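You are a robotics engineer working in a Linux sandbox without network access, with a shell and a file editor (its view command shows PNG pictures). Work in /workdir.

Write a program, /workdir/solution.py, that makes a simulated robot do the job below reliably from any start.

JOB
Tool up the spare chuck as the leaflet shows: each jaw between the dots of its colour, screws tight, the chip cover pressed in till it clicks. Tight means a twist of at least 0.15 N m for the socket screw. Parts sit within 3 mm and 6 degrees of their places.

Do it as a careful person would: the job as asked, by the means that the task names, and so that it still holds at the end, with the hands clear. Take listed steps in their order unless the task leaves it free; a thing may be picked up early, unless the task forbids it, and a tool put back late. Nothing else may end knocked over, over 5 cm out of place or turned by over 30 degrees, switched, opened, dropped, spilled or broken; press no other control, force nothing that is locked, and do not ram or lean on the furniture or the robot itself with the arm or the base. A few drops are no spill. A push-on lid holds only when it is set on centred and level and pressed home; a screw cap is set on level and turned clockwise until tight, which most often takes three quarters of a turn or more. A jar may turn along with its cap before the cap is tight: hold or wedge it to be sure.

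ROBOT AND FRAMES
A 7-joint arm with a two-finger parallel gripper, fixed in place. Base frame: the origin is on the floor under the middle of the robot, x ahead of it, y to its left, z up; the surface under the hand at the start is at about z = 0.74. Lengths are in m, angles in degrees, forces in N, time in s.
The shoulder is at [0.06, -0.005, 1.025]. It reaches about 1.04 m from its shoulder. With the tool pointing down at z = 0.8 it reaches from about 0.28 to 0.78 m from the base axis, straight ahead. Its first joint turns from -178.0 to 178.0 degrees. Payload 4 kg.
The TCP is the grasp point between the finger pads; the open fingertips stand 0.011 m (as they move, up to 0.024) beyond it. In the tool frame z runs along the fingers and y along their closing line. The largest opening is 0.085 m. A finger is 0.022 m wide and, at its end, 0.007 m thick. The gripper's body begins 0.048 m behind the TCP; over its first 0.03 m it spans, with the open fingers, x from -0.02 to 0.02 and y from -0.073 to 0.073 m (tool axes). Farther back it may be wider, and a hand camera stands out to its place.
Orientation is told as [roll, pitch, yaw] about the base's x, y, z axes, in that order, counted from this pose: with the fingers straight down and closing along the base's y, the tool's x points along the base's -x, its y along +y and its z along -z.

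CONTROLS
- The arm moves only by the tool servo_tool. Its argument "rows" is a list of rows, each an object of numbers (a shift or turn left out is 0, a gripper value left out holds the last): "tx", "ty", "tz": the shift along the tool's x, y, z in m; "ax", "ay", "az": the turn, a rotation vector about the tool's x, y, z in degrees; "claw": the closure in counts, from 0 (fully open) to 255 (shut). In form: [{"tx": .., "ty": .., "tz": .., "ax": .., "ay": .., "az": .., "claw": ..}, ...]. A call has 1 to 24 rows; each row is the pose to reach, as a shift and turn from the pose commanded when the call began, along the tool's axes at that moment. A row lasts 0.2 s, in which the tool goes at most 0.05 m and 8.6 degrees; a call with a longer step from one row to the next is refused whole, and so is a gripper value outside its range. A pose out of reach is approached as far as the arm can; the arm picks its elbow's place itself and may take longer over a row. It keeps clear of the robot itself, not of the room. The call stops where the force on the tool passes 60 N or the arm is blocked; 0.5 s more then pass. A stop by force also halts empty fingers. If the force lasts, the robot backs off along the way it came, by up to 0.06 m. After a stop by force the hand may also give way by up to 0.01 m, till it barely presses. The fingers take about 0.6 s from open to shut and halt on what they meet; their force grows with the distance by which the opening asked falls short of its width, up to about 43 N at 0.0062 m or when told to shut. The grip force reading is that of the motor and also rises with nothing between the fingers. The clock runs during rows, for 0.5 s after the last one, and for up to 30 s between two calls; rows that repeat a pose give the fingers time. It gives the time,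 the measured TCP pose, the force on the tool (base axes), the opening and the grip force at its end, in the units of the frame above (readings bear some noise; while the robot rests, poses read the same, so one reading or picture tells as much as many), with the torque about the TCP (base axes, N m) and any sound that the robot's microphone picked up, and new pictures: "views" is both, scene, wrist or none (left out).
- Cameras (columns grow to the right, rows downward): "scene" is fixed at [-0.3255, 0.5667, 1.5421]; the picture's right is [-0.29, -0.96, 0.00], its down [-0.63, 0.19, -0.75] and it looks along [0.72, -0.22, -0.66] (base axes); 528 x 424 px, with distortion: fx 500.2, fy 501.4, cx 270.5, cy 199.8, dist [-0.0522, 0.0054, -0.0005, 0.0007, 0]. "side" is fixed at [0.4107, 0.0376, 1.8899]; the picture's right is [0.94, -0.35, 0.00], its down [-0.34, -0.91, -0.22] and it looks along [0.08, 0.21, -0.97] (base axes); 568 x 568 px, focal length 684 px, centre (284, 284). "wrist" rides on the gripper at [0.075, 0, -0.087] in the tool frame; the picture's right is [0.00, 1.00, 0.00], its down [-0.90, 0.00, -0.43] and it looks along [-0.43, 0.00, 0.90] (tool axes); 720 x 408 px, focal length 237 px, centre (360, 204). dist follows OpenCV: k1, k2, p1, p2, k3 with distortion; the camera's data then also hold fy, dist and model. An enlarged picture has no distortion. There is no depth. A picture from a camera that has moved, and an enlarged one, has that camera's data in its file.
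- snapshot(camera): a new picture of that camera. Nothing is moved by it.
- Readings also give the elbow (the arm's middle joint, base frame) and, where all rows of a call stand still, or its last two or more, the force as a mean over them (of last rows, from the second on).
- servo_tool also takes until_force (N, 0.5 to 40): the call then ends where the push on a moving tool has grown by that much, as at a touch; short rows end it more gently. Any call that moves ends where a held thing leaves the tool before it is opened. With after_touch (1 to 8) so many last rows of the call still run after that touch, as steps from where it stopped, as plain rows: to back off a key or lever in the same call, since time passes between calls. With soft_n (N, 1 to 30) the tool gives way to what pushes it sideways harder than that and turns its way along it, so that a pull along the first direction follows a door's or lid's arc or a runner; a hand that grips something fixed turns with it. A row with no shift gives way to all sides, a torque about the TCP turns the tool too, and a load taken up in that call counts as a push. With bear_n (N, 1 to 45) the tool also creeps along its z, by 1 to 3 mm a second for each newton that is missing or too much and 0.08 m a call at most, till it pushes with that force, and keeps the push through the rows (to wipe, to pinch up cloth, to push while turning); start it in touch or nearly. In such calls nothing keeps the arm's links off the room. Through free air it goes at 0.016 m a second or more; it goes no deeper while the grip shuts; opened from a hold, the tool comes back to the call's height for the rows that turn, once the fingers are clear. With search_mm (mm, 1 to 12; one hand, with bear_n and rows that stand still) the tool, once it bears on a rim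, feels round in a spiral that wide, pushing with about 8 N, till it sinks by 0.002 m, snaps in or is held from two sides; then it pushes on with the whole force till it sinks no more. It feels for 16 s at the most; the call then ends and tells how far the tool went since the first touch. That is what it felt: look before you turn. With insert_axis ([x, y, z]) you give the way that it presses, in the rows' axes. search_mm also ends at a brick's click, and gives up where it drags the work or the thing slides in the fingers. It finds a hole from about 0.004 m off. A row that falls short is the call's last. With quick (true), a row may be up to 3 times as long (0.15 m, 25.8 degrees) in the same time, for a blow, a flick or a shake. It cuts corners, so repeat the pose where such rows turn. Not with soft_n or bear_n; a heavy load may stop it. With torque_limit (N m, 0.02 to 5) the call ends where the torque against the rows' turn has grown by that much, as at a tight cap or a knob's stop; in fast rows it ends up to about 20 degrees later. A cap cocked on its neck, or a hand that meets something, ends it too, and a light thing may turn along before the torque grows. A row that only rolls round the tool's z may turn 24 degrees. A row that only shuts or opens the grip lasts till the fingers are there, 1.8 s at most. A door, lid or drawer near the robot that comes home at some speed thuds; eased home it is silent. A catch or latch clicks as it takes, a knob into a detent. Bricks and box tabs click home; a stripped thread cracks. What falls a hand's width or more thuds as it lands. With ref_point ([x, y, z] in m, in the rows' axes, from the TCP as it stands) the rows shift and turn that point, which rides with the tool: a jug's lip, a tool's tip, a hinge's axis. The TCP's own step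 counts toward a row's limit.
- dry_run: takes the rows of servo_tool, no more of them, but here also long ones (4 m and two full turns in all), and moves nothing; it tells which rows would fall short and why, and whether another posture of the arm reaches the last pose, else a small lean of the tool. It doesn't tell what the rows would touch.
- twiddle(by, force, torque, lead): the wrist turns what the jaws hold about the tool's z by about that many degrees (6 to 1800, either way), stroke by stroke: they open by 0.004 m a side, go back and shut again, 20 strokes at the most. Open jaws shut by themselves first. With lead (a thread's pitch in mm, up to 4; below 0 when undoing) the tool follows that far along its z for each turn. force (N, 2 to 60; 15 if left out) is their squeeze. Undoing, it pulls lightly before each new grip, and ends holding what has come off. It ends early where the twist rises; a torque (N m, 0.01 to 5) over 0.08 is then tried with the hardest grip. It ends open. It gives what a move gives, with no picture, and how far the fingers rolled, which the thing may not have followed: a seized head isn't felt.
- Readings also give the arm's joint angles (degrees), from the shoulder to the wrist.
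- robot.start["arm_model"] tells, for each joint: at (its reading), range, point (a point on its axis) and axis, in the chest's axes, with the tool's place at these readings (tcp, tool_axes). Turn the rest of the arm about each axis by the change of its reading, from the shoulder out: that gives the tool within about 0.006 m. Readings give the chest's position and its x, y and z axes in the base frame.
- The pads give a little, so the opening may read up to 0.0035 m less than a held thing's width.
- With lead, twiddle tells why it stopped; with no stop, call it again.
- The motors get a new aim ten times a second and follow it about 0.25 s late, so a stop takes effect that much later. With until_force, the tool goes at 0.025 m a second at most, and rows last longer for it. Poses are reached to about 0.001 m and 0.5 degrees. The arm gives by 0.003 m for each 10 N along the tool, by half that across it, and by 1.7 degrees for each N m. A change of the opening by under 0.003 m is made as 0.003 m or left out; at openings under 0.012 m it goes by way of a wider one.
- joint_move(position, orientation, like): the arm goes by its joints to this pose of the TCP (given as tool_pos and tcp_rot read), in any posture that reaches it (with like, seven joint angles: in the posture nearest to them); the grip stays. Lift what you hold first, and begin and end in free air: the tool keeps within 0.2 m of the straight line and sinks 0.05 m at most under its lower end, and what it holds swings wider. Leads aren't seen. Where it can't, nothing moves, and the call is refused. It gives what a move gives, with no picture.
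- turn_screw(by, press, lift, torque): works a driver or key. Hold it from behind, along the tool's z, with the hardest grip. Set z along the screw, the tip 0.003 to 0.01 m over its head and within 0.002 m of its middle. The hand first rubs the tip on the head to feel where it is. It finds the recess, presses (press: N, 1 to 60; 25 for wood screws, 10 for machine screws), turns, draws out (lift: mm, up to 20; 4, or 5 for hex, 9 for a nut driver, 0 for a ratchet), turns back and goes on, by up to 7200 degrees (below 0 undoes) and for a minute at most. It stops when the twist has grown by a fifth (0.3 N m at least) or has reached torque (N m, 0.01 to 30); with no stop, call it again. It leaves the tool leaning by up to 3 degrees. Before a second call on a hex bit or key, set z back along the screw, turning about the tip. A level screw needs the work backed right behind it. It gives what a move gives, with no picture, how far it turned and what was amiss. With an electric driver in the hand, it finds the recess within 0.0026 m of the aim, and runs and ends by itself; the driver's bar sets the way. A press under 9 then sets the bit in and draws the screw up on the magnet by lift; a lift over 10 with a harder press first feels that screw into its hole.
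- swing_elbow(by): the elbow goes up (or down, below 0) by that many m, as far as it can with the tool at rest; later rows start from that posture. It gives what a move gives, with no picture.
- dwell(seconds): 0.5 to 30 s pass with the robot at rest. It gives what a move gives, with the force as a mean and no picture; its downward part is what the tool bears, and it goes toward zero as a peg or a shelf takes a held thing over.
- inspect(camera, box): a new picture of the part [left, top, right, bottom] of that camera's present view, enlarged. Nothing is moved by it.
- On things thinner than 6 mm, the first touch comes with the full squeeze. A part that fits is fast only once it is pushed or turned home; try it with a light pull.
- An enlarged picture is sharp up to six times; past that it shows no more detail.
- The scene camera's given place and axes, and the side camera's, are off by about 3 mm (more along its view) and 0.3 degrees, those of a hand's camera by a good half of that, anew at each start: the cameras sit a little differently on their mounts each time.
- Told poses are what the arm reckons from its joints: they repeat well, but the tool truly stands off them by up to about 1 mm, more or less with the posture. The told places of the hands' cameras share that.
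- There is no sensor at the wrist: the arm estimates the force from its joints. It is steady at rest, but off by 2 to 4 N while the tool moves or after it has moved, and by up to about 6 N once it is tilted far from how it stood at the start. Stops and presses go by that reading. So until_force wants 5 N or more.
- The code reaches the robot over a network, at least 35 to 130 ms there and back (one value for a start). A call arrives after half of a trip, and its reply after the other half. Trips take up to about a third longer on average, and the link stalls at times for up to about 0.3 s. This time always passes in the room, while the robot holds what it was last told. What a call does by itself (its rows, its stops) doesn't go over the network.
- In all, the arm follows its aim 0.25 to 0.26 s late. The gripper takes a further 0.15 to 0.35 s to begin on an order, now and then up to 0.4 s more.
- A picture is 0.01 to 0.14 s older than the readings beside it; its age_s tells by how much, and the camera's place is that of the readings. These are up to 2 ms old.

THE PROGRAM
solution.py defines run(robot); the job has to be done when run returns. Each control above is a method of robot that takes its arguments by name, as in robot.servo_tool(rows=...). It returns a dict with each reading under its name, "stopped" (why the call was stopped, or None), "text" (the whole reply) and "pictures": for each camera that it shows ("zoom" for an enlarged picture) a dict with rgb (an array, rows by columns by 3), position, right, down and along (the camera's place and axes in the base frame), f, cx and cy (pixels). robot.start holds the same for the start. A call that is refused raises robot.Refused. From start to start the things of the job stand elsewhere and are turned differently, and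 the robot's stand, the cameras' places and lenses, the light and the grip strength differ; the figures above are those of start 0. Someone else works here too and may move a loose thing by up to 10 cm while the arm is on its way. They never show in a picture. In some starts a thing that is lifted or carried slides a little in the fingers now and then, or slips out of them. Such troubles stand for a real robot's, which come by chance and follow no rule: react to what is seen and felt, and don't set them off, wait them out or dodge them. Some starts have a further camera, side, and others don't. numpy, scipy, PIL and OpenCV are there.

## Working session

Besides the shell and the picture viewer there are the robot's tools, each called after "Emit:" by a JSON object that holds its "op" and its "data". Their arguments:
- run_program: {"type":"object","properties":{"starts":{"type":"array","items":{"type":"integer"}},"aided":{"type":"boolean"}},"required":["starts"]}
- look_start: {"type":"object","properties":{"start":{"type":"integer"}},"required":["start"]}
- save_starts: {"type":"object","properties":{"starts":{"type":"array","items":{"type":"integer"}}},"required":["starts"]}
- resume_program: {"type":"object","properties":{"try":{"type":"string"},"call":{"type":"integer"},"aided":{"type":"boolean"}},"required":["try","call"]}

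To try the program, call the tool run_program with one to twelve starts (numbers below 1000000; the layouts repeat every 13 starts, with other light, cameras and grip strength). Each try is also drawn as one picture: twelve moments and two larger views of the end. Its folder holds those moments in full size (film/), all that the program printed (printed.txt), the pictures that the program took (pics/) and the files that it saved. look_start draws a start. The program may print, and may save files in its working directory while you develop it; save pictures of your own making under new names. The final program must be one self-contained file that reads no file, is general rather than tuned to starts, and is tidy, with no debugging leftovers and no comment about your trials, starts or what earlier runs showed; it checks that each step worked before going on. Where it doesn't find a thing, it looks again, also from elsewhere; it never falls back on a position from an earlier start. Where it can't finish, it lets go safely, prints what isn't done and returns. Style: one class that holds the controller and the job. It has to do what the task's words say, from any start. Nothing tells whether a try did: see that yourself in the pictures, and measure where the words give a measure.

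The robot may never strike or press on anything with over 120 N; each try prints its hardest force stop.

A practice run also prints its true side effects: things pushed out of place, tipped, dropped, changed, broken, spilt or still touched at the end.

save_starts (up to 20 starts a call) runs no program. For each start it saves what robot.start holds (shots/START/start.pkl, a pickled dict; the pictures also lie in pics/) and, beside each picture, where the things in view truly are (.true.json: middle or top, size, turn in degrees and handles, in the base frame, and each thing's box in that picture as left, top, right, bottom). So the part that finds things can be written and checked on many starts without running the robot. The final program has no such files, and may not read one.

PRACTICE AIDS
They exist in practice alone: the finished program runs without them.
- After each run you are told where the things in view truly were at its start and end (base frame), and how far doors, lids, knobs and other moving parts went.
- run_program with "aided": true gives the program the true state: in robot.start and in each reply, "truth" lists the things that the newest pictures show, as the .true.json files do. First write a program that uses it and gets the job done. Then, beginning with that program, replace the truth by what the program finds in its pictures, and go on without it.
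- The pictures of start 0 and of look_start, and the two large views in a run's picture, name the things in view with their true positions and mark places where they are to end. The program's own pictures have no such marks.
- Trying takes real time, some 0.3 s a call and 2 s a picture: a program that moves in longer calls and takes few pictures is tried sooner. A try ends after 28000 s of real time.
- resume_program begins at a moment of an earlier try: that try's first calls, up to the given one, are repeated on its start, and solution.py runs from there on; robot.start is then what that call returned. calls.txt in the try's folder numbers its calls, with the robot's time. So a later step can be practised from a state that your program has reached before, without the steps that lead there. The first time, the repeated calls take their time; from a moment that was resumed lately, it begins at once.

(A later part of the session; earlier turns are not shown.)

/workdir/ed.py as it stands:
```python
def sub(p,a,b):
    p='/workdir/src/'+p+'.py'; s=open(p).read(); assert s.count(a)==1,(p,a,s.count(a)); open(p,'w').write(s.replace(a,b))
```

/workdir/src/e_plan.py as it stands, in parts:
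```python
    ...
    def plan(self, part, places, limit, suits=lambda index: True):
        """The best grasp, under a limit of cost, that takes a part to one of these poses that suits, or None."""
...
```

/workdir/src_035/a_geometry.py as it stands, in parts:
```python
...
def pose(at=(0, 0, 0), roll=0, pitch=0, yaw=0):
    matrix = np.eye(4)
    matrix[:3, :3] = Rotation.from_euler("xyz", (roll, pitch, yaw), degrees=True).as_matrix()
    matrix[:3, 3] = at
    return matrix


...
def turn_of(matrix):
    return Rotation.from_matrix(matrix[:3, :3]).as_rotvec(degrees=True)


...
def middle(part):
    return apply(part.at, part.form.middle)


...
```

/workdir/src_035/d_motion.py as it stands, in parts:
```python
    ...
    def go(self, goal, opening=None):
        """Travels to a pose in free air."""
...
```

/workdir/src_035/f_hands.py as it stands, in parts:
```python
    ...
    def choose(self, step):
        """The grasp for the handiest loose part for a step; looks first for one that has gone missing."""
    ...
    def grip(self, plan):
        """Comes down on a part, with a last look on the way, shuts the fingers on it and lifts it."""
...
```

```bash
cd /workdir && cat src/d_motion.py; cat src/z_dev.py
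```

```text
    # ------------------------------------------------------------ the arm

    def read(self, reply):
        self.reply = reply
        self.tool = pose(reply["tool_pos"], *reply["tcp_rot"]) @ TOOL_DOWN
        self.heard += reply.get("text", "").partition("heard:")[2].partition("\n")[0]
        return reply

    def joints(self, tools):
        """Joint angles with the elbow on top, for one tool pose or many, and whether the arm is at ease there."""
        upper, fore, hand = self.links
        tools = np.reshape(tools, (-1, 4, 4))
        wrist = tools[:, :3, 3] - hand * tools[:, :3, 2] - self.shoulder
        span = norm(wrist, axis=1)
        bend = np.arccos(((span ** 2 - upper ** 2 - fore ** 2) / (2 * upper * fore)).clip(-1, 1))
        lift = np.arccos(wrist[:, 2] / span) - np.arctan2(fore * np.sin(bend), upper + fore * np.cos(bend))
        base = np.arctan2(wrist[:, 1], wrist[:, 0])
        forearm = Rotation.from_euler("ZY", np.c_[base, lift + bend]).as_matrix()
        rest = forearm.transpose(0, 2, 1) @ tools[:, :3, :3]
        angles = np.degrees(np.c_[base, lift, 0 * base, bend, -np.arctan2(rest[:, 1, 2], rest[:, 0, 2]),
                                  np.arccos(rest[:, 2, 2].clip(-1, 1)), np.arctan2(rest[:, 2, 1], rest[:, 2, 0])])
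        low, high = (-102, -100, -1, 20, -100, 18, -160), (102, 110, 1, 138, 100, 110, 160)
        return angles, ((angles > low) & (angles < high)).all(1)

    def posture(self, angles):
        """The tool pose at these joint angles, with the elbow on top."""
        base, lift, _, bend, roll, nod, turn = angles
        frame = pose(self.shoulder, pitch=lift, yaw=base)
        upper, fore, hand = (length * UP for length in self.links)
        frame = frame @ pose(upper, pitch=bend) @ pose(fore, pitch=nod, yaw=-roll)
        return frame @ pose(hand, yaw=180 - turn)

    def within_reach(self, tool, inward=0.0):
        """The pose, drawn toward the robot by this much, or by as much as the arm needs to reach it."""
        wrist = tool[:3, 3] - self.links[2] * tool[:3, 2] - self.shoulder
        longest = np.sqrt(max(0.04, (0.98 * sum(self.links[:2])) ** 2 - wrist[2] ** 2))
        return shifted(tool, -along(heading(wrist)) * max(inward, norm(wrist[:2]) - longest))

    def send(self, poses, claws=None, start=None, **options):
        """One servo call through these poses. start is the pose last commanded, where that is known."""
        start = self.tool if start is None else start
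        steps = [np.r_[step[:3, 3].round(4), turn_of(step).round(1)] for step in inv(start) @ np.array(poses)]
        rows = [dict(zip(("tx", "ty", "tz", "ax", "ay", "az"), step.tolist())) for step in steps]
        for index, counts in (claws or {}).items():
            rows[index]["claw"] = counts
        reply = self.read(self.robot.servo_tool(rows=rows, **options))
        self.commanded = self.tool if reply["stopped"] else start @ twisted(steps[-1][:3], steps[-1][3:])
        return reply

    def follow(self, corners, step=0.045, opening=None, **options):
        """Moves along straight lines through these poses and comes to rest. False if it was stopped."""
        path, start = [self.tool], self.tool
        for corner in corners:
            first = path[-1]
            move = inv(first) @ corner
            count = int(max(norm(move[:3, 3]) / step, norm(turn_of(move)) / 8.3)) + 1
            path += [first @ twisted(move[:3, 3] * k / count, turn_of(move) * k / count) for k in range(1, count + 1)]
        path, claws = path[1:] + path[-1:], None if opening is None else {0: claw(opening)}
        for index in range(0, len(path), 21):
            if self.send(path[index:index + 21], claws, start, **options)["stopped"]:
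                return False
            start = self.commanded
        return True

    def set_fingers(self, opening):
        return self.read(self.robot.servo_tool(rows=[{"claw": claw(opening)}]))["opening"]

    def bear(self, force, rows=3, **options):
        """Pushes straight down with this force."""
        down = (-self.tool[2, :3]).tolist()
        return self.read(self.robot.servo_tool(rows=[{}] * rows, bear_n=force, insert_axis=down, **options))

    def ease(self):
        """Takes the push off whatever the tool bears on."""
        for _ in range(3):
            push = self.reply["wrist_force"][2]
            if push < 6:
                return
            self.follow([shifted(self.tool, UP * min(0.008, (push - 2) * 0.4 * MM))])

    # ------------------------------------------------------------ keeping clear

    @staticmethod
    def room(tool, boxes, things):
        """The gap between the hand's boxes and some placed shapes, up to 0.03 m."""
        centres, halves = boxes.mean(1), np.ptp(boxes, axis=1) / 2
        corners = apply(tool, box_corners(boxes))
        gap = 0.03
        for form, at in things:
            into_hand = inv(tool) @ at
            near = norm((np.abs(apply(into_hand, form.middle) - centres) - halves).clip(0), axis=1) < form.radius + gap
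            if near.any():
                points = apply(into_hand, form.points)[:, None]
                gap = min(gap, (np.abs(points - centres[near]) - halves[near]).max(2).min(),
                          distance(form, apply(inv(at), corners[near].reshape(-1, 3))).min())
        return gap

    def burden(self, opening=None):
        """The boxes of the hand and of what it holds."""
        boxes = hand_boxes(self.reply["opening"] if opening is None else opening)
        if self.held is None:
            return boxes
        corners = apply(self.held.hold, self.held.form.every)
        return np.vstack([boxes, [(corners.min(0), corners.max(0))]])

    def route(self, goal, boxes):
        """Poses that lead to the goal: up, across on a way that is free of the known things, and down."""
        things = self.obstacles()
        corners = box_corners(boxes).reshape(-1, 3)
        best = (-1, None)
        for level, inward in sorted(product((0.06, 0.09, 0.115, 0.14, 0.18, 0.29), (0, 0.08, 0.16)), key=sum):
            ends = [self.within_reach(shifted(end, UP * max(0, self.bench + level - apply(end, corners)[:, 2].min())),
                                      inward) for end in (self.tool, goal)]
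            first, last = self.joints(ends)[0]
            first[6] += 360 * round((self.reply["joint angles"][6] - first[6]) / 360)
            fine = [self.posture(first + (last - first) * share) for share in np.linspace(0, 1, 9)]
            steps = [inv(a) @ b for a, b in zip(fine, fine[1:])]
            count = int(8 * max(max(norm(step[:3, 3]) / 0.042, norm(turn_of(step)) / 7.9) for step in steps)) + 1
            path = []
            for share in np.linspace(0, 1, count + 1):
                tool = self.posture(first + (last - first) * share)
                tool[2, 3] = (1 - share) * ends[0][2, 3] + share * ends[1][2, 3]
                tool[2, 3] += max(0, self.bench + level - apply(tool, corners)[:, 2].min())
                path.append(self.within_reach(tool))
            gap = min(self.room(tool, boxes, things) for tool in path)
            for end, top in ((self.tool, path[0]), (goal, path[-1])):
                legs = [shifted(end, (top - end)[:3, 3] * share) for share in (0.15, 0.3, 0.5, 0.75)]
                if min(self.room(tool, boxes, things) for tool in legs) < min(0.004, self.room(end, boxes, things) - MM):
                    gap = min(gap, 0)
            best = max(best, (gap, path), key=lambda option: option[0])
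            if gap > 0.018:
                break
        if best[0] < 0.003:
            raise RuntimeError("there is no free way for the hand")
        moves = [tool for tool, before in zip(best[1], [self.tool] + best[1]) if np.abs(tool - before).max() > MM]
        return moves + [goal]

    def mend_posture(self):
        """Keeps the arm as the planning assumes it: the elbow on top, and the upper arm not rolled over."""
        azimuth = heading(self.tool[:3, 3] - self.links[2] * self.tool[:3, 2] - self.shoulder)
        if abs((self.reply["elbow"] - self.shoulder) @ along(azimuth + 90)) > 0.07:
            self.read(self.robot.swing_elbow(by=0.3))
        if abs(self.reply["joint angles"][2]) > 90:
            high = np.r_[self.shoulder[:2], self.bench + 0.32] + 0.42 * along(azimuth)
            self.follow([self.within_reach(shifted(self.tool, UP * max(0, high[2] - self.tool[2, 3])))])
            like = self.joints(pose(high, yaw=azimuth - 90) @ TOOL_DOWN)[0][0]
            self.read(self.robot.joint_move(position=high.tolist(), orientation=[0, 0, float(azimuth - 90)],
                                            like=like.tolist()))

    def go(self, goal, opening=None):
        """Travels to a pose in free air."""
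        self.mend_posture()
        widest = None if opening is None else max(opening, self.reply["opening"])
        arrived = self.follow(self.route(goal, self.burden(widest)), 0.025 if self.held else 0.045, opening)
        self.check_hold()
        if not arrived or norm((self.tool - goal)[:3, 3]) > 0.015 or norm(turn_of(inv(goal) @ self.tool)) > 5:
            raise RuntimeError("the arm did not arrive: " + str(self.reply["stopped"]))

    def align(self, goal, point):
        """Brings a point that rides with the tool exactly to its place, taking up the joints' play from one side."""
        lead = 0.002 * along(heading(goal[:3, 3] - self.shoulder) + 90) + 0.005 * UP
        self.follow([shifted(goal, lead)])
        for share in (0.5, 0):
            self.follow([shifted(self.tool, apply(goal, point) + share * lead - apply(self.tool, point))])

    # ------------------------------------------------------------ looking

    def picture(self, box):
        reply = self.robot.inspect(camera="wrist", box=[int(side) for side in box])
        return self.develop(reply["pictures"]["zoom"], self.tool, self.reply["opening"])

    def look(self, point, radius):
        """An enlarged picture of what lies within a radius of a point."""
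        local = apply(inv(self.tool @ self.mount), point)
        half = np.clip(CAMERA_FOCAL * radius / local[2], 34, 204) * CAMERA_SIZE / CAMERA_SIZE[1]
        centre = np.clip(local[:2] / local[2] * CAMERA_FOCAL + CAMERA_SIZE / 2, half, CAMERA_SIZE - half)
        return self.picture(np.r_[centre - half, centre + half])

    def view_from(self, point, height, yaw, offset=0.03):
        """Moves to where the camera sees a point from above, with the hand turned as near to this yaw as it can."""
        boxes, things = hand_boxes(FULL_OPENING), self.obstacles()
        for turn, rise in product(sorted(range(-180, 180, 20), key=abs), (0, 0.06, 0.14)):
            tool = pose(point + (height + rise) * UP, yaw=yaw + turn) @ TOOL_DOWN @ pose((-offset, 0, 0))
            tool = self.within_reach(tool)
            if self.joints(tool)[1][0] and self.room(tool, boxes, things) > 0.02:
                return self.go(tool, FULL_OPENING)
        raise RuntimeError("there is no place to look from")

    def yaw(self):
        """The hand's present turn about the vertical."""
        return heading(self.tool[:3, 1]) - 90

    def circle_chuck(self, radius=0.115):
        """Pictures of the chuck from all round."""
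        centre, views = self.chuck[:3, 3], []
        for index, turn in enumerate(range(-150, 151, 60)):
            self.view_from(centre, 0.1 + 0.03 * (index % 2), heading(centre - self.shoulder) + 180 + turn, 0.055)
            views.append(self.look(centre - 0.01 * UP, radius))
        return views

    def circle_point(self, point):
        """Pictures of the bench round a point, from three sides."""
        point, views = np.r_[point[:2], self.bench + 0.02], []
        for turn in (-110, 0, 110):
            self.view_from(point, 0.15, heading(point - self.shoulder) + 180 + turn, 0.04)
            views.append(self.look(point, 0.11))
        return views

    def sweep(self, azimuths, radius=0.58):
        """Pictures of the bench from a high arc round the robot."""
        views = []
        for azimuth in (azimuth for azimuth in azimuths if abs(azimuth) < 97):
            place = np.r_[self.shoulder[:2], self.bench + 0.31] + radius * along(azimuth)
            self.go(self.within_reach(pose(place, yaw=azimuth - 90) @ TOOL_DOWN), FULL_OPENING)
            views.append(self.picture((130, 0, 630, 283)))
        return views

    def review(self, views):
        """Brings the list of loose parts up to date with some pictures; returns the parts that they show."""
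        found = []
        for part in sorted((part for view in views for part in self.detect(view)), key=lambda part: -part.score):
            if not any(clash(part, other) for other in found):
                found.append(part)
        blockers = self.obstacles(loose=False)

        def gone(part):
            shows = [view for view in views if self.in_sight(view, apply(part.at, part.form.every), blockers).all()]
            return any(clash(part, other) for other in found) or any(
                view.colours["wood"][self.silhouette(view, [(part.form, part.at)])].mean() > 0.85 for view in shows)
        self.loose = found + [part for part in self.loose if not gone(part)]
        return found

    def survey(self):
        """Finds the chuck, the other fixed things and the parts, and calibrates the camera on the chuck."""
        scene = self.robot.start["pictures"]["scene"]
        watched = scene["position"] + scene["along"] * (BENCH - scene["position"][2]) / scene["along"][2]
        azimuths = heading(watched - self.shoulder) + np.arange(-48, 49, 16)
        azimuths = azimuths[::-1] if heading(self.tool[:3, 3]) > azimuths.mean() else azimuths
        views = self.sweep(azimuths)
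        found = self.spot_chuck(views)
        if not found:
            views = self.sweep(range(-96, 97, 16), 0.55)
            found = self.spot_chuck(views)
        if not found:
            raise RuntimeError("the chuck was not found")
        self.chuck, self.stations = found
        self.fixtures = self.find_fixtures(views)
        self.bare_views = self.circle_chuck()
        for _ in range(2):
            self.chuck, share = self.fit(self.bare_views, CHUCK, self.chuck, (2, 2, 0.5, 0, 0, 1), self.chuck,
                                         calibrate=True)
        if share < 0.25:
            raise RuntimeError("the chuck could not be measured")
        self.bench = self.chuck[2, 3] - 0.07
        self.fixtures, self.spots = self.find_fixtures(views), self.find_spots(views)
        self.review(views)


# ================================================================ development layer
import sys, pickle, time, traceback, os
np.set_printoptions(precision=4, suppress=True, linewidth=200)
DEV = __DEV__
FORMS = {id(v): k for k, v in list(globals().items()) if isinstance(v, Record) and hasattr(v, "planes")}


class Spy:
    def __init__(self, robot):
        self.inner, self.start, self.Refused, self.n, self.t = robot, robot.start, robot.Refused, DEV.get("call", 0), 0.0
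        self.truth = robot.start.get("truth", [])
        self.log = open("trace.txt", "w", buffering=1)
        self.peak = 0

    def __getattr__(self, name):
        def call(**kw):
            self.n += 1
            try:
                r = getattr(self.inner, name)(**kw)
            except self.Refused as e:
                print(self.n, name, "REFUSED", e, file=self.log)
                raise
            self.t = r.get("time", self.t)
            if r.get("truth"):
                self.truth = r["truth"]
            short = {k: (len(v) if k == "rows" else v) for k, v in kw.items() if k not in ("insert_axis", "like")}
            extra = [l for l in r.get("text", "").split("\n") if not l.startswith(("time", "tool_pos", "tcp_rot", "wrist_force", "ft_torque", "opening", "grip_force", "joint", "elbow", "chest", "truth"))]
            print(self.n, name, short, "t", r.get("time"), np.round(r.get("tool_pos", []), 4), np.round(r.get("tcp_rot", []), 1), "F", r.get("wrist_force"), "Tz", r.get("ft_torque", [0, 0, 0])[2], "op", r.get("opening"), "g", r.get("grip_force"), "STOP " + str(r["stopped"]) if r.get("stopped") else "", " ".join(extra)[:200] if name != "inspect" else "", "q", np.round(r.get("joint angles", [])).astype(int), file=self.log)
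            return r
        return call


def short(a):
    if isinstance(a, np.ndarray):
        if a.shape == (4, 4):
            return "<%s %s>" % (np.round(a[:3, 3], 4), np.round(Rotation.from_matrix(a[:3, :3]).as_euler("xyz", degrees=True), 1))
        return str(np.round(a, 4))
    if isinstance(a, Record):
        if hasattr(a, "planes"):
            return FORMS.get(id(a), "?")
        if hasattr(a, "name"):
            return a.name
        if hasattr(a, "kind"):
            return "%s@%s/l%d/s%.2f" % (a.kind, np.round(middle(a), 4), lean(a.at), getattr(a, "score", 0))
        if hasattr(a, "tool") and hasattr(a, "part"):
            return "plan(%s cost %.0f tilt %.0f open %.3f tool %s)" % (short(a.part), a.cost, lean(a.tool), a.opening, short(a.tool))
        return "view"
    if isinstance(a, (list, tuple)):
        return "[" + ", ".join(short(x) for x in a) + "]"
    return "%.3f" % a if isinstance(a, (float, np.floating)) else str(a)


class Dev(ChuckSetter):
    depth = 0

    def say(self, *a):
        print("%4d %6.1f %s" % (self.robot.n, self.robot.t, "  " * self.depth), *a)

    def picture(self, box):
        reply = self.robot.inspect(camera="wrist", box=[int(side) for side in box])
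        pic = reply["pictures"]["zoom"]
        view = self.develop(pic, self.tool, self.reply["opening"])
        view.rgb, view.n = pic["rgb"], self.robot.n
        small = {k: v for k, v in pic.items() if k != "rgb"}
        small["png"] = cv2.imencode(".png", pic["rgb"])[1]
        with open("views.pkl", "ab") as f:
            pickle.dump(dict(n=view.n, pic=small, tool=self.tool, opening=self.reply["opening"], mount=self.mount, truth=self.robot.truth,
                             who=[fr.name for fr in traceback.extract_stack() if fr.name != "outer"][-6:-1], state=self.state()), f)
        return view

    def draw(self, view, things, tag, blockers=()):
        im = view.rgb[..., ::-1].copy()
        for form, at in things:
            for u, w in self.project(view, self.outline(view, form, at, blockers)[0]):
                cv2.circle(im, (int(u * 16), int(w * 16)), 14, (0, 255, 0), -1, cv2.LINE_AA, 4)
        os.makedirs("ov", exist_ok=True)
        cv2.imwrite("ov/%04d_%s.jpg" % (view.n, tag), im)

    def fit(self, views, form, guess, slack, axes=None, blockers=(), calibrate=False):
        at, share = super().fit(views, form, guess, slack, axes, blockers, calibrate)
        who = sys._getframe(1).f_code.co_name
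        if who not in ("confirm", "<listcomp>", "<genexpr>", "best_fit", "spot_chuck"):
            ax = pose(apply(guess, form.middle)) if axes is None else axes
            move = inv(ax) @ at @ inv(guess) @ ax
            self.say("fit", who, FORMS.get(id(form)), "share %.2f" % share, "mm", np.round(move[:3, 3] * 1000, 2), "deg", np.round(turn_of(move), 2))
            self.draw(views[0], [(form, at)], who + "_" + FORMS.get(id(form), ""), blockers)
        return at, share

    def detect(self, view):
        parts = super().detect(view)
        self.draw(view, [(p.form, p.at) for p in parts], "detect")
        return parts

    def state(self):
        def pack(p):
            return None if p is None else dict(vars(p), form=FORMS.get(id(p.form), p.form))
        d = {k: v for k, v in vars(self).items() if k not in ("robot", "reply", "tool", "depth", "bare_views")}
        d["bare"] = [v.n for v in self.bare_views]
        for k in ("steps", "loose"):
            d[k] = [pack(p) for p in d[k]]
        d["held"] = pack(d["held"])
        d["fixtures"] = [(FORMS[id(f)], at) for f, at in d["fixtures"]]
        return d

    def restore(self, d):
        def unpack(p):
            return None if p is None else Record(**{"rough": False, **p, "form": globals()[p["form"]] if isinstance(p["form"], str) else p["form"]})
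        d = dict(d)
        d.pop("bare")
        for k in ("steps", "loose"):
            d[k] = [unpack(p) for p in d[k]]
        d["held"] = unpack(d["held"])
        d["fixtures"] = [(globals()[f], at) for f, at in d["fixtures"]]
        vars(self).update(d)
        for e in pickle.loads(DEV["bare"]) if DEV.get("bare") else []:
            self.bare_views.append(self.develop(dict(e["pic"], rgb=cv2.imdecode(e["pic"]["png"], 1)), e["tool"], e["opening"]))
            self.bare_views[-1].n = e["n"]

    def do(self, step):
        with open("states.pkl", "ab") as f:
            pickle.dump((self.robot.n, step.name, self.state()), f)
        return super().do(step)

    def colour_share(self, *a):
        share = super().colour_share(*a)
        self.say("colour %.2f" % share)
        return share

    if DEV.get("drops"):
        def insert(self, place):
            step = next(s for s in self.steps if not s.done)
            index = [s is step for s in self.steps].index(True)
            rng = np.random.default_rng([index, int(self.wood[2] * 1e4)])
            if self.on_chuck(place) and not hasattr(step, "dropped") and index in eval(DEV["drops"]):
                step.dropped = True
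                part = self.held
                low = 0.028 + (0.03 if index > 4 else 0)
                at = shifted(place, self.chuck[:3, 3] + 0.075 * np.sqrt(rng.uniform(0.1, 1)) * along(rng.uniform(0, 360)) + low * UP - place[:3, 3])
                self.go(at @ inv(part.hold))
                self.set_fingers(part.width + 0.012)
                self.miss(part, self.tool[:3, 3])
                self.held = None
                raise RuntimeError("dev drop")
            return super().insert(place)

    if DEV.get("notight"):
        def tighten(self, screw, *a):
            pass


def traced(name):
    inner = getattr(Dev, name)

    def outer(self, *a, **k):
        self.say(">", name, *[short(x) for x in a if not callable(x)][:3])
        self.depth += 1
        t0 = time.process_time()
        try:
            r = inner(self, *a, **k)
        except Exception as e:
            self.depth -= 1
            self.say("! FAIL", name, repr(e))
            raise
        self.depth -= 1
        if r is not None:
            self.say("<", name, short(r)[:900], "cpu %.1f" % (time.process_time() - t0))
        return r
    setattr(Dev, name, outer)


for _n in __TRACED__:
    if hasattr(Dev, _n):
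        traced(_n)


def run(robot):
    real = sys.stdout
    sys.stdout = open("out.txt", "w", buffering=1)
    try:
        job = Dev(Spy(robot))
        if DEV.get("state"):
            job.restore(pickle.loads(DEV["state"]))
        exec(DEV.get("code", "job.work()"), dict(globals(), job=job))
        print("END", job.robot.n, job.robot.t)
    except BaseException:
        traceback.print_exc(file=sys.stdout)
    sys.stdout = real
    lines = open("out.txt").read().split("\n")
    print("\n".join(l[:150] for l in lines if l and not l[:4].strip().isdigit())[-700:])
```

```bash
cd /workdir && cat > /tmp/e.py <<'EOF'
from ed import sub
sub('f_hands', '''        plan = self.choose(step)
        for _ in range(4):
            part, point = plan.part, middle(plan.part)
            self.go(plan.tool @ pose((0, 0, -0.08)), plan.opening)
            if part.rough:
                return self.grip(plan)
''', '''        plan, sightings = self.choose(step), 0
        for _ in range(5):
            part, point = plan.part, middle(plan.part)
            self.go(plan.tool @ pose((0, 0, -0.08)), plan.opening)
            if part.rough or sightings == 2:
                return self.grip(plan)
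''')
sub('f_hands', '''                plan = self.choose(step)
                continue
            move = inv(self.tool) @ plan.tool
            if norm(middle(plan.part) - point) < 0.02 and norm(move[:2, 3]) < 0.02 and norm(turn_of(move)) < 25:
                return self.grip(plan)
''', '''                plan, sightings = self.choose(step), 0
                continue
            move = inv(self.tool) @ plan.tool
            sightings = sightings + 1 if norm(middle(plan.part) - point) < 0.02 else 0
            if sightings and norm(move[:2, 3]) < 0.02 and norm(turn_of(move)) < 25:
                return self.grip(plan)
''')
EOF
PYTHONPATH=/workdir python3 /tmp/e.py; grep -n "" runs/038_start737/out.txt | awk '$2>=380 && $2<=620' | cut -c1-220 | grep -v "fit \|colour" | head -120
```

```text
377: 382  654.9    ! FAIL insert RuntimeError('dev drop')
378: 382  654.9  ! FAIL do RuntimeError('dev drop')
380: 382  654.9  > recover
381: 383  656.3    > audit
382: 396  677.1      > shows screw (yellow) [view, view, view, view, view, view]
385: 396  677.1      < shows False cpu 0.2
386: 396  677.1      > strays screw [view, view, view, view, view, view]
393: 396  677.1      < strays [screw@[0.5644 0.3599 0.8152]/l80/s0.62] cpu 4.6
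394: 396  677.1  > do screw (yellow)
395: 396  677.1    > choose screw (yellow)
396: 396  677.1      > search screw [0.5896 0.2255 0.8359]
397: 412  709.5        > strays screw [view, view, view, view, view, view]
404: 412  709.5        < strays [screw@[0.5644 0.36   0.8149]/l80/s0.59] cpu 4.6
405: 412  709.5        > review [view, view, view, view, view, view]
406: 412  709.5        < review [stop post@[0.5818 0.1344 0.7654]/l0/s1.77, stop post@[0.6549 0.1718 0.7654]/l0/s1.65, screw@[0.6966 0.0322 0.7624]/l0/s1.30, stop post@[0.5369 0.0296 0.748 ]/l89/s1.06] cpu 3.0
407: 412  709.5      > rescue screw@[0.5644 0.36   0.8149]/l80/s0.59
408: 412  709.5      < rescue plan(screw@[0.5644 0.36   0.8149]/l80/s0.59 cost 60 tilt 0 open 0.021 tool <[0.5724 0.3683 0.844 ] [180.   0. 135.]>) cpu 4.5
409: 412  709.5    < choose plan(screw@[0.5644 0.36   0.8149]/l80/s0.59 cost 60 tilt 0 open 0.021 tool <[0.5724 0.3683 0.844 ] [180.   0. 135.]>) cpu 12.6
410: 413  723.9    > grip plan(screw@[0.5644 0.36   0.8149]/l80/s0.59 cost 60 tilt 0 open 0.021 tool <[0.5724 0.3683 0.844 ] [180.   0. 135.]>)
411: 419  732.6    ! FAIL grip RuntimeError('the fingers did not get hold of it')
412: 419  732.6  ! FAIL do RuntimeError('the fingers did not get hold of it')
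414: 419  732.6  > recover
415: 420  734.0    > audit
416: 433  755.5      > shows screw (yellow) [view, view, view, view, view, view]
419: 433  755.5      < shows False cpu 0.2
420: 433  755.5      > strays screw [view, view, view, view, view, view]
427: 433  755.5      < strays [screw@[0.5622 0.3567 0.8152]/l81/s0.61] cpu 5.2
428: 433  755.5  > do screw (yellow)
429: 433  755.5    > choose screw (yellow)
430: 433  755.5      > search screw [0.5896 0.2255 0.8359]
431: 449  788.3        > strays screw [view, view, view, view, view, view]
438: 449  788.3        < strays [screw@[0.5624 0.3569 0.815 ]/l81/s0.62] cpu 5.2
439: 449  788.3        > review [view, view, view, view, view, view]
440: 449  788.3        < review [stop post@[0.5818 0.1339 0.7654]/l0/s1.77, stop post@[0.6549 0.1722 0.7654]/l0/s1.62, screw@[0.6965 0.032  0.7624]/l0/s1.26] cpu 3.3
441: 449  788.3      > rescue screw@[0.5624 0.3569 0.815 ]/l81/s0.62
442: 449  788.3      < rescue plan(screw@[0.5624 0.3569 0.815 ]/l81/s0.62 cost 73 tilt 14 open 0.021 tool <[0.5606 0.3751 0.8415] [180.  14. 135.]>) cpu 4.5
443: 449  788.3    < choose plan(screw@[0.5624 0.3569 0.815 ]/l81/s0.62 cost 73 tilt 14 open 0.021 tool <[0.5606 0.3751 0.8415] [180.  14. 135.]>) cpu 13.4
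444: 450  803.8    > grip plan(screw@[0.5624 0.3569 0.815 ]/l81/s0.62 cost 73 tilt 14 open 0.021 tool <[0.5606 0.3751 0.8415] [180.  14. 135.]>)
445: 455  811.6    < grip <[0.4447 0.1244 0.7434] [-12.7  81.1  39.4]> cpu 0.0
446: 455  811.6    > set_down <[0.4447 0.1244 0.7434] [-12.7  81.1  39.4]>
447: 459  820.1      > let_go
448: 461  822.9      < let_go screw@[0.5624 0.3569 0.815 ]/l81/s0.62 cpu 0.0
449: 461  822.9    > audit
450: 476  848.4      > shows screw (yellow) [view, view, view, view, view, view]
453: 476  848.4      < shows False cpu 0.2
454: 476  848.4      > strays screw [view, view, view, view, view, view]
455: 476  848.4      < strays [] cpu 0.6
456: 476  848.4      > shows chip cover [view, view, view, view, view, view]
459: 476  848.4      < shows True cpu 0.2
460: 476  848.4      > shows jaw (red) [view, view, view, view, view, view]
463: 476  848.4      < shows True cpu 0.2
464: 476  848.4      > shows jaw (yellow) [view, view, view, view, view, view]
467: 476  848.4      < shows True cpu 0.2
468: 476  848.4      > shows jaw (blue) [view, view, view, view, view, view]
471: 476  848.4      < shows True cpu 0.2
472: 476  848.4      > shows screw (red) [view, view, view, view, view, view]
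475: 476  848.4      < shows True cpu 0.1
476: 476  848.4  > do screw (yellow)
477: 476  848.4    > choose screw (yellow)
478: 476  848.4      > search screw [0.4546 0.1373 0.7459]
479: 484  867.8        > review [view, view, view]
480: 484  867.8        < review [stop post@[0.5822 0.134  0.7654]/l0/s1.81, stop post@[0.541  0.0465 0.7654]/l0/s1.71, screw@[0.4544 0.1379 0.7455]/l83/s1.59, stop post@[0.6547 0.1722 0.7654]/l0/s1.47] cpu 2.0
481: 484  867.8    < choose plan(screw@[0.6965 0.032  0.7624]/l0/s1.26 cost 1 tilt 0 open 0.026 tool <[0.6965 0.032  0.7929] [180.   0. 105.]>) cpu 2.5
482: 486  872.5    > review [view]
483: 486  872.5    < review [screw@[0.6969 0.0325 0.7624]/l0/s1.41] cpu 0.1
484: 486  872.5    > grip plan(screw@[0.6969 0.0325 0.7624]/l0/s1.41 cost 1 tilt 0 open 0.026 tool <[0.6969 0.0325 0.7929] [180.    0.   90.1]>)
487: 492  881.0    < grip <[0.5896 0.2255 0.8194] [ 0.   0.  14.8]> cpu 0.1
488: 492  881.0    > insert <[0.5896 0.2255 0.8194] [ 0.   0.  14.8]>
493: 499  891.0    > let_go
494: 501  893.5    < let_go screw@[0.6968 0.033  0.7624]/l0/s1.41 cpu 0.0
495: 501  893.5    > sits screw (yellow)
496: 503  895.2      > shows screw (yellow) [view] None
499: 503  895.2      < shows True cpu 0.0
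500: 503  895.2    < sits True cpu 0.1
501: 503  895.2    > tighten screw (yellow)
502: 503  895.2  > do screw (blue)
503: 503  895.2    > choose screw (blue)
504: 503  895.2    < choose plan(screw@[0.4544 0.1379 0.7455]/l83/s1.59 cost 12 tilt 0 open 0.026 tool <[0.461  0.1453 0.7653] [180.    0.   48.3]>) cpu 1.0
505: 505  899.0    > review [view]
506: 505  899.0    < review [screw@[0.4546 0.1379 0.7455]/l83/s1.41] cpu 0.3
507: 505  899.0    > grip plan(screw@[0.4546 0.1379 0.7455]/l83/s1.41 cost 10 tilt 0 open 0.026 tool <[0.4612 0.1453 0.7653] [180.    0.   48.2]>)
510: 511  908.5    < grip <[0.3819 0.2474 0.7435] [-0. 83. 90.]> cpu 0.1
511: 511  908.5    > set_down <[0.3819 0.2474 0.7435] [-0. 83. 90.]>
515: 515  915.1      > let_go
516: 517  918.2      < let_go screw@[0.4546 0.1381 0.7455]/l83/s1.41 cpu 0.0
517: 517  918.2  > do screw (blue)
518: 517  918.2    > choose screw (blue)
519: 517  918.2    < choose plan(screw@[0.3819 0.2638 0.7455]/l83/s1.41 cost 131 tilt 32 open 0.026 tool <[0.3819 0.2826 0.7675] [-180.   32.   90.]>) cpu 0.6
520: 519  921.0    > review [view]
521: 519  921.0    < review [screw@[0.3825 0.264  0.7455]/l83/s1.53] cpu 0.3
522: 519  921.0    > grip plan(screw@[0.3825 0.264  0.7455]/l83/s1.53 cost 130 tilt 32 open 0.026 tool <[0.3827 0.2828 0.7675] [180.   32.   89.5]>)
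525: 525  929.9    < grip <[0.509  0.3066 0.8194] [  0.    0.  -15.2]> cpu 0.1
526: 525  929.9    > insert <[0.509  0.3066 0.8194] [  0.    0.  -15.2]>
527: 528  938.7    ! FAIL insert RuntimeError('dev drop')
528: 528  938.7  ! FAIL do RuntimeError('dev drop')
530: 528  938.7  > recover
531: 529  940.0    > audit
532: 544  961.6      > shows screw (blue) [view, view, view, view, view, view]
535: 544  961.6      < shows False cpu 0.1
536: 544  961.6      > strays screw [view, view, view, view, view, view]
543: 544  961.6      < strays [screw@[0.6404 0.3977 0.747 ]/l85/s0.40] cpu 3.1
544: 544  961.6      > shows chip cover [view, view, view, view, view, view]
547: 544  961.6      < shows True cpu 0.1
548: 544  961.6      > shows jaw (red) [view, view, view, view, view, view]
551: 544  961.6      < shows True cpu 0.2
552: 544  961.6      > shows jaw (yellow) [view, view, view, view, view, view]
555: 544  961.6      < shows True cpu 0.2
556: 544  961.6      > shows jaw (blue) [view, view, view, view, view, view]
559: 544  961.6      < shows True cpu 0.2
560: 544  961.6      > shows screw (red) [view, view, view, view, view, view]
563: 544  961.6      < shows True cpu 0.1
564: 544  961.6      > shows screw (yellow) [view, view, view, view, view, view]
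567: 544  961.6      < shows True cpu 0.1
568: 544  961.6  > do screw (blue)
569: 544  961.6    > choose screw (blue)
570: 544  961.6      > search screw [0.5744 0.3364 0.9059]
571: 557  988.3        > strays screw [view, view, view, view, view, view]
578: 557  988.3        < strays [screw@[0.64   0.3972 0.7481]/l87/s0.36] cpu 4.2
579: 557  988.3        > review [view, view, view, view, view, view]
580: 557  988.3        < review [stop post@[0.5821 0.1343 0.7654]/l0/s1.78, stop post@[0.655  0.1718 0.7654]/l0/s1.62, screw@[0.6495 0.4051 0.7455]/l83/s1.45, stop post@[0.5372 0.0297 0.748 ]/l89/s1.00] cpu 3.5
```

```bash
cd /workdir && cat tl.py; python3 tl.py '038_start737' 'stop post' | head -40
```

```text
# timeline of one true thing: tl.py run name
import sys,glob,numpy as np
from build import records
d=glob.glob('runs/'+sys.argv[1])[0]; seen=[]
for e in records(d+'/views.pkl'):
    for t in e['truth']:
        if sys.argv[2] in t['name'] and not any(np.allclose(t['centre'],c,atol=.0025) for c in seen):
            seen.append(t['centre']); print(e['n'],t['centre'],t.get('tilt'),e['who'][-3:])
3 [0.542, 0.047, 0.765] 0 ['work', 'survey', 'sweep']
3 [0.583, 0.135, 0.765] 0 ['work', 'survey', 'sweep']
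3 [0.655, 0.173, 0.765] 0 ['work', 'survey', 'sweep']
607 [1.046, 0.489, 0.745] 90 ['audit', 'circle_chuck', 'look']
705 [0.633, 0.274, 0.854] 1 ['insert', 'measure_hold', 'look']
714 [0.631, 0.274, 0.823] 0 ['fit_part', 'sits', 'look']
728 [0.618, 0.244, 0.818] 90 ['audit', 'circle_chuck', 'look']
767 [0.651, 0.119, 0.748] 90 ['audit', 'circle_chuck', 'look']
806 [0.382, 0.265, 0.773] 90 ['set_down', 'measure_hold', 'look']
813 [0.383, 0.264, 0.748] 90 ['fit_part', 'fetch', 'look']
838 [0.558, 0.348, 0.853] 1 ['insert', 'measure_hold', 'look']
848 [0.557, 0.348, 0.823] 0 ['fit_part', 'sits', 'look']
```

```bash
cd /workdir && sed -n 580,640p runs/038_start737/out.txt | cut -c1-250; awk '$1>=555 && $1<=612' runs/038_start737/trace.txt | cut -c1-230 | grep -v inspect
```

```text
 557  988.3        < review [stop post@[0.5821 0.1343 0.7654]/l0/s1.78, stop post@[0.655  0.1718 0.7654]/l0/s1.62, screw@[0.6495 0.4051 0.7455]/l83/s1.45, stop post@[0.5372 0.0297 0.748 ]/l89/s1.00] cpu 3.5
 557  988.3    < choose plan(screw@[0.6495 0.4051 0.7455]/l83/s1.45 cost 78 tilt 7 open 0.026 tool <[0.6646 0.415  0.7665] [180.   -7.   33.1]>) cpu 10.0
 560 1004.2    > review [view]
 560 1004.2    < review [screw@[0.6494 0.4055 0.7455]/l83/s1.41] cpu 0.1
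 560 1004.2    > grip plan(screw@[0.6494 0.4055 0.7455]/l83/s1.41 cost 62 tilt 7 open 0.026 tool <[0.6613 0.414  0.7665] [180.   -7.   35.4]>)
 563 1009.3      fit track SCREW share 0.49 mm [0.17 0.24 0.  ] deg [-0.    0.    0.54]
 563 1009.3      colour 0.97
 566 1014.0    < grip <[0.3819 0.2474 0.7435] [-0. 83. 90.]> cpu 0.1
 566 1014.0    > set_down <[0.3819 0.2474 0.7435] [-0. 83. 90.]>
 569 1021.1      fit measure_hold SCREW share 0.45 mm [-0.06  0.09 -0.39] deg [-0.01  0.67 -0.09]
 569 1021.1      fit measure_hold SCREW share 0.33 mm [-0.56  0.06 -1.44] deg [-0.    0.08 -0.06]
 569 1021.1      fit measure_hold SCREW share 0.14 mm [-0.29 -0.21 -0.7 ] deg [ 0.01 -0.18  0.14]
 571 1024.1      > let_go
 573 1026.6      < let_go screw@[0.6496 0.4058 0.7455]/l83/s1.41 cpu 0.0
 573 1026.6  > do screw (blue)
 573 1026.6    > choose screw (blue)
 573 1026.6    < choose plan(screw@[0.3819 0.2638 0.7455]/l83/s1.41 cost 131 tilt 32 open 0.026 tool <[0.3819 0.2826 0.7675] [-180.   32.   90.]>) cpu 0.5
 575 1029.7    > review [view]
 575 1029.7    < review [screw@[0.3823 0.264  0.7455]/l83/s1.47] cpu 0.2
 575 1029.7    > grip plan(screw@[0.3823 0.264  0.7455]/l83/s1.47 cost 130 tilt 32 open 0.026 tool <[0.3823 0.2827 0.7675] [-180.   32.   90.]>)
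 578 1033.6      fit track SCREW share 0.57 mm [ 0.13 -0.13  0.  ] deg [0.   0.   0.88]
 578 1033.6      colour 0.95
 581 1038.2    < grip <[0.509  0.3066 0.8194] [  0.    0.  -15.2]> cpu 0.1
 581 1038.2    > insert <[0.509  0.3066 0.8194] [  0.    0.  -15.2]>
 584 1045.1      fit measure_hold SCREW share 0.51 mm [-0.   -0.05 -0.28] deg [-0.01  0.1  -0.  ]
 584 1045.1      fit measure_hold SCREW share 0.25 mm [-0.56 -0.   -0.92] deg [ 0.02 -0.61  0.01]
 584 1045.1      fit measure_hold SCREW share 0.29 mm [-0.88 -0.06 -1.44] deg [-0.02  1.34 -0.01]
 585 1045.1      fit measure_seat CHUCK share 0.54 mm [-0.19  0.27  0.07] deg [0.   0.   0.04]
 589 1050.0    > let_go
 591 1052.5    < let_go screw@[0.3824 0.2638 0.7455]/l83/s1.47 cpu 0.0
 591 1052.5    > sits screw (blue)
 594 1058.6      > shows screw (blue) [view] None
 594 1058.6        fit shows SCREW share 0.50 mm [ 0.06 -0.07  0.  ] deg [ 0.    0.   -0.02]
 594 1058.6        colour 1.00
 594 1058.6      < shows True cpu 0.0
 594 1058.6    < sits True cpu 0.1
 594 1058.6    > tighten screw (blue)
 594 1058.6  > do stop post (yellow)
 594 1058.6    > choose stop post (yellow)
 594 1058.6    < choose plan(stop post@[0.5821 0.1343 0.7654]/l0/s1.78 cost 0 tilt 0 open 0.028 tool <[0.5821 0.1343 0.7919] [180.    0.  -44.5]>) cpu 0.5
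 596 1061.3    > review [view]
 596 1061.3    < review [stop post@[0.5822 0.1348 0.7654]/l0/s1.75, stop post@[0.655  0.173  0.7654]/l0/s1.49] cpu 0.6
 596 1061.3    > grip plan(stop post@[0.5822 0.1348 0.7654]/l0/s1.75 cost 0 tilt 0 open 0.028 tool <[0.5822 0.1348 0.7919] [180.    0.  -45.3]>)
 599 1065.5      fit track POST share 0.77 mm [ 0.07 -0.31  0.  ] deg [ 0.    0.   -0.02]
 599 1065.5      colour 0.99
 602 1070.4    < grip <[0.6306 0.2736 0.7979] [ 0.   0.  14.8]> cpu 0.1
 602 1070.4    > insert <[0.6306 0.2736 0.7979] [ 0.   0.  14.8]>
 604 1075.0    ! FAIL insert RuntimeError('dev drop')
 604 1075.0  ! FAIL do RuntimeError('dev drop')
stop post (yellow): dev drop
 604 1075.0  > recover
 605 1076.3    > audit
 618 1094.7      > shows stop post (yellow) [view, view, view, view, view, view]
 618 1094.7        fit shows POST share 0.13 mm [1.29 1.89 0.  ] deg [0. 0. 0.]
 618 1094.7      < shows False cpu 0.1
 618 1094.7      > strays stop post [view, view, view, view, view, view]
 618 1094.7      < strays [] cpu 0.6
 618 1094.7      > shows chip cover [view, view, view, view, view, view]
 618 1094.7        fit shows COVER share 0.56 mm [-0.07  0.    0.  ] deg [0.   0.   0.02]
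 618 1094.7        colour 1.00
 618 1094.7      < shows True cpu 0.2
556 servo_tool {'rows': 10} t 988.3 [0.6276 0.2889 0.9403] [ 0.2  0.2 -0.3] F [1.2, 1.7, -0.1] Tz -0.01 op 0.0853 g 0.1  mean force: [1.66, 1.43, -0.16] q [ 15  55 -36  46  29  86 140]
558 swing_elbow {'by': 0.3} t 999.3 [0.6276 0.2888 0.9405] [ 0.2  0.1 -0.3] F [2.4, 1.2, -0.1] Tz 0.02 op 0.0853 g 0.1  out of reach, approached as far as the arm can: row 1 q [ 21  52 -17  46  13  83 146]
559 servo_tool {'rows': 21} t 1004.2 [0.6562 0.41   0.8451] [  -0.1    6.9 -146.8] F [1.7, 0.4, -1.1] Tz -0.02 op 0.026 g 0.0   q [37 64  8 37 -8 73  2]
561 servo_tool {'rows': 2} t 1007.0 [0.6547 0.4093 0.8317] [  -0.1    7.  -144.8] F [0.4, 2.1, -1.0] Tz 0.09 op 0.026 g 0.1   q [37 64  8 39 -8 70  4]
562 servo_tool {'rows': 9, 'until_force': 12} t 1009.3 [0.6583 0.4118 0.7961] [   0.4    7.1 -144.2] F [2.2, 0.6, 1.5] Tz 0.09 op 0.026 g 0.1   q [37 67  8 40 -7 67  4]
564 servo_tool {'rows': 7, 'until_force': 12} t 1011.4 [0.6612 0.4141 0.7667] [  -0.1    7.  -144.3] F [1.5, 1.7, -0.9] Tz -0.09 op 0.026 g 0.1   q [36 69  7 39 -8 65  4]
565 servo_tool {'rows': 1} t 1012.6 [0.6612 0.4141 0.7666] [  -0.1    7.  -144.3] F [1.6, 1.6, -1.1] Tz -0.09 op 0.0128 g 26.8  mean force: [1.55, 1.75, -1.13] q [36 69  7 39 -8 65  4]
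566 servo_tool {'rows': 4} t 1014.0 [0.6616 0.4142 0.8019] [  -0.1    7.  -144.3] F [0.5, 1.3, 1.8] Tz -0.07 op 0.0128 g 26.8   q [36 67  7 37 -7 69  4]
567 servo_tool {'rows': 21} t 1018.9 [0.4151 0.2987 0.9094] [ -0.1   7.  -94.5] F [1.1, 1.7, -1.8] Tz -0.01 op 0.0128 g 27.0   q [ 32  26  -7 100  -3  49  50]
568 servo_tool {'rows': 8} t 1021.1 [0.3826 0.2774 0.791 ] [ -0.2   6.9 -89.9] F [0.9, -0.2, 0.7] Tz -0.18 op 0.0128 g 26.8   q [ 31  36  -7 114  -4  27  56]
570 servo_tool {'rows': 3, 'until_force': 12} t 1022.7 [0.3814 0.2779 0.7742] [  0.1   6.6 -89.9] F [1.0, 2.7, 1.8] Tz -0.04 op 0.0128 g 26.9   q [ 32  38  -6 115  -3  24  56]
571 servo_tool {'rows': 4, 'until_force': 6} t 1024.1 [0.3821 0.2785 0.7667] [  0.    6.3 -89.9] F [1.1, 1.8, 2.3] Tz 0.08 op 0.0128 g 26.8   q [ 33  39  -6 114  -3  23  55]
572 servo_tool {'rows': 1} t 1025.2 [0.3821 0.2785 0.7667] [  0.    6.3 -89.9] F [1.0, 2.0, 2.5] Tz 0.08 op 0.0189 g 0.0  mean force: [1.0, 1.81, 2.26] q [ 33  39  -6 114  -3  23  55]
573 servo_tool {'rows': 4} t 1026.6 [0.3817 0.2783 0.8064] [ -0.1   6.2 -89.9] F [2.4, 0.7, 1.5] Tz -0.01 op 0.0189 g 0.1   q [ 32  34  -7 113  -3  30  55]
574 servo_tool {'rows': 10} t 1029.7 [0.382  0.3256 0.8357] [  0.1 -31.8 -90.4] F [0.2, -0.2, 0.1] Tz -0.06 op 0.026 g 0.1  mean force: [0.08, -0.24, 0.26] q [60 52  6 74 13 81 30]
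576 servo_tool {'rows': 2} t 1031.5 [0.3821 0.3169 0.8223] [  0.  -31.8 -89.8] F [1.9, 1.4, 0.4] Tz -0.01 op 0.026 g 0.0   q [59 52  6 77 14 78 30]
577 servo_tool {'rows': 8, 'until_force': 12} t 1033.6 [0.3825 0.298  0.7932] [ -0.2 -32.1 -89.7] F [1.9, -0.2, 1.2] Tz 0.04 op 0.026 g 0.0   q [58 54  6 81 14 73 29]
579 servo_tool {'rows': 7, 'until_force': 12} t 1035.7 [0.3825 0.2829 0.7675] [ -0.2 -32.1 -89.2] F [-0.1, 1.2, -0.1] Tz 0.11 op 0.026 g 0.1   q [58 55  8 84 14 68 30]
580 servo_tool {'rows': 1} t 1036.9 [0.3825 0.2829 0.7674] [ -0.2 -32.1 -89.2] F [0.4, 0.7, -0.2] Tz 0.05 op 0.0128 g 26.9  mean force: [0.26, 0.89, -0.06] q [58 55  8 84 14 68 30]
581 servo_tool {'rows': 4} t 1038.2 [0.3818 0.2828 0.8021] [ -0.2 -32.1 -89.2] F [2.0, 0.1, -1.3] Tz -0.11 op 0.0128 g 27.2   q [58 51  7 84 14 71 31]
582 servo_tool {'rows': 21} t 1043.2 [0.4539 0.2263 0.8895] [  18.4   47.9 -177.3] F [0.5, 3.9, 0.9] Tz -0.17 op 0.0128 g 26.9   q [103  50  64 124  22  15 -82]
583 servo_tool {'rows': 7} t 1045.1 [0.49   0.3114 0.8943] [ -0.1  51.4 164.6] F [1.0, 2.4, 0.6] Tz -0.19 op 0.0128 g 26.6   q [101  53  62 112  13  19 -87]
586 servo_tool {'rows': 2} t 1046.5 [0.4887 0.3138 0.8838] [ -0.4  51.  164.4] F [0.2, 1.7, -0.7] Tz 0.06 op 0.0128 g 27.5   q [100  54  61 112  13  18 -88]
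587 servo_tool {'rows': 2} t 1047.5 [0.4895 0.3134 0.8814] [ -0.3  51.  164.5] F [0.3, 2.4, -0.6] Tz -0.05 op 0.0128 g 26.7   q [100  54  61 112  13  18 -88]
588 servo_tool {'rows': 2} t 1048.4 [0.4905 0.3106 0.879 ] [ -0.3  51.  164.5] F [0.4, 2.0, 0.9] Tz 0.04 op 0.0128 g 26.9   q [100  54  61 112  13  17 -88]
589 servo_tool {'rows': 5, 'until_force': 8} t 1050.0 [0.4904 0.3113 0.8632] [ -0.4  50.9 164.4] F [0.3, 0.5, -0.6] Tz 0.25 op 0.0128 g 26.4   q [ 99  57  60 113  12  16 -88]
590 servo_tool {'rows': 1} t 1051.2 [0.4904 0.3114 0.8633] [  0.4  50.8 165. ] F [0.5, 1.0, -0.4] Tz 0.1 op 0.0189 g 0.1  mean force: [0.4, 0.78, -0.46] q [ 99  56  60 112  12  16 -88]
591 servo_tool {'rows': 4} t 1052.5 [0.4903 0.3108 0.9027] [  0.4  50.8 165. ] F [1.5, 2.4, -0.3] Tz -0.15 op 0.0189 g 0.1   q [100  51  62 111  13  20 -85]
592 swing_elbow {'by': 0.3} t 1055.7 [0.4907 0.311  0.9032] [  0.3  50.8 165. ] F [0.3, 1.9, -0.2] Tz -0.05 op 0.0189 g 0.0  out of reach, approached as far as the arm can: row 1 q [  70   37   12  110   70   45 -134]
593 servo_tool {'rows': 12} t 1058.6 [0.4994 0.3091 0.9356] [ -0.4  -0.2 164.7] F [2.6, 1.6, 0.9] Tz -0.09 op 0.0853 g 0.1  mean force: [2.09, 2.34, 0.53] q [ 26  37 -15  76   9  68 -57]
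595 servo_tool {'rows': 7} t 1061.3 [0.5814 0.1345 0.873 ] [  0.    0.2 135.4] F [1.5, 0.9, 0.3] Tz 0.04 op 0.0288 g 0.0  mean force: [1.51, 0.64, -0.26] q [ 10  40  -7  81   6  58 -63]
597 servo_tool {'rows': 2} t 1063.4 [0.5822 0.1348 0.8566] [  0.2   0.1 134.9] F [2.2, 0.6, -0.1] Tz 0.01 op 0.0288 g 0.1   q [ 11  42  -7  82   6  57 -64]
598 servo_tool {'rows': 8, 'until_force': 12} t 1065.5 [0.5824 0.1344 0.8219] [  0.    0.  134.6] F [0.9, 0.8, 0.8] Tz 0.05 op 0.0288 g 0.1   q [ 11  44  -6  84   5  52 -64]
600 servo_tool {'rows': 8, 'until_force': 12} t 1067.8 [0.5821 0.1347 0.7921] [  0.    0.  134.6] F [0.0, -0.3, 0.5] Tz -0.03 op 0.0288 g 0.1   q [ 11  47  -6  85   6  48 -64]
601 servo_tool {'rows': 1} t 1069.0 [0.5821 0.1347 0.7923] [  0.    0.  134.6] F [0.2, -0.2, 0.9] Tz -0.03 op 0.0155 g 26.7  mean force: [0.08, -0.17, 0.71] q [ 11  47  -6  85   6  48 -64]
602 servo_tool {'rows': 4} t 1070.4 [0.5823 0.1344 0.8278] [  0.    0.  134.6] F [1.5, 2.3, 0.3] Tz -0.02 op 0.0155 g 27.0   q [ 11  44  -6  84   5  52 -64]
603 servo_tool {'rows': 15} t 1074.0 [0.6041 0.233  0.9197] [ -0.1  -0.1 149.6] F [1.6, 1.4, 0.8] Tz 0.0 op 0.0155 g 26.8   q [ 18  45 -10  64   8  72 -58]
604 servo_tool {'rows': 1} t 1075.0 [0.6041 0.2329 0.9199] [ -0.1   0.  149.9] F [0.9, 1.5, 1.3] Tz -0.05 op 0.0279 g 0.1  mean force: [1.01, 1.51, 1.05] heard: thud q [ 18  45 -11  64   8  72 -58]
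605 servo_tool {'rows': 4} t 1076.3 [0.6048 0.2332 0.9503] [ -0.1   0.  149.9] F [-0.8, 0.2, 2.4] Tz 0.06 op 0.0279 g 0.0   q [ 18  44 -10  60   7  77 -58]
606 servo_tool {'rows': 14} t 1079.7 [0.6006 0.3364 0.9096] [-0.1  0.1 60.1] F [0.9, 1.9, 1.2] Tz -0.08 op 0.0853 g 0.1  mean force: [0.5, 2.11, 1.08] q [  35   52    9   51   -7   78 -148]
608 servo_tool {'rows': 10} t 1082.4 [0.5449 0.3375 0.9406] [ -0.1  -0.2 119.7] F [0.7, -0.6, -0.9] Tz 0.02 op 0.0853 g 0.0  mean force: [0.83, -0.42, -0.85] q [ 33  43  -4  62   2  75 -96]
610 servo_tool {'rows': 10} t 1085.1 [0.5172 0.2894 0.9103] [  0.1  -0.3 179.8] F [2.1, -0.2, 0.5] Tz 0.03 op 0.0853 g 0.1  mean force: [1.79, -0.01, 0.69] q [ 22  40 -19  77  13  66 -42]
612 servo_tool {'rows': 10} t 1087.8 [0.5458 0.2411 0.9392] [   0.1    0.2 -120.2] F [2.3, 0.6, 0.7] Tz -0.12 op 0.0853 g 0.1  mean force: [2.13, 0.57, 1.12] q [  8  41 -33  74  22  71  17]
```

```bash
cd /workdir && python3 build.py dev && head -c 300 solution.py && grep -n "^DEV" solution.py | cut -c1-200
```

```text
1835 lines
"""Tools up the spare chuck: chip cover, jaw keys, top jaws, screws and stop posts.

Things are found with the wrist camera, by colour and by fitting the edges of their shapes.
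Poses are 4 x 4 matrices in metres; shapes are written down in millimetres; angles are degrees.
"""
from itertools import p1649:DEV = {}
```

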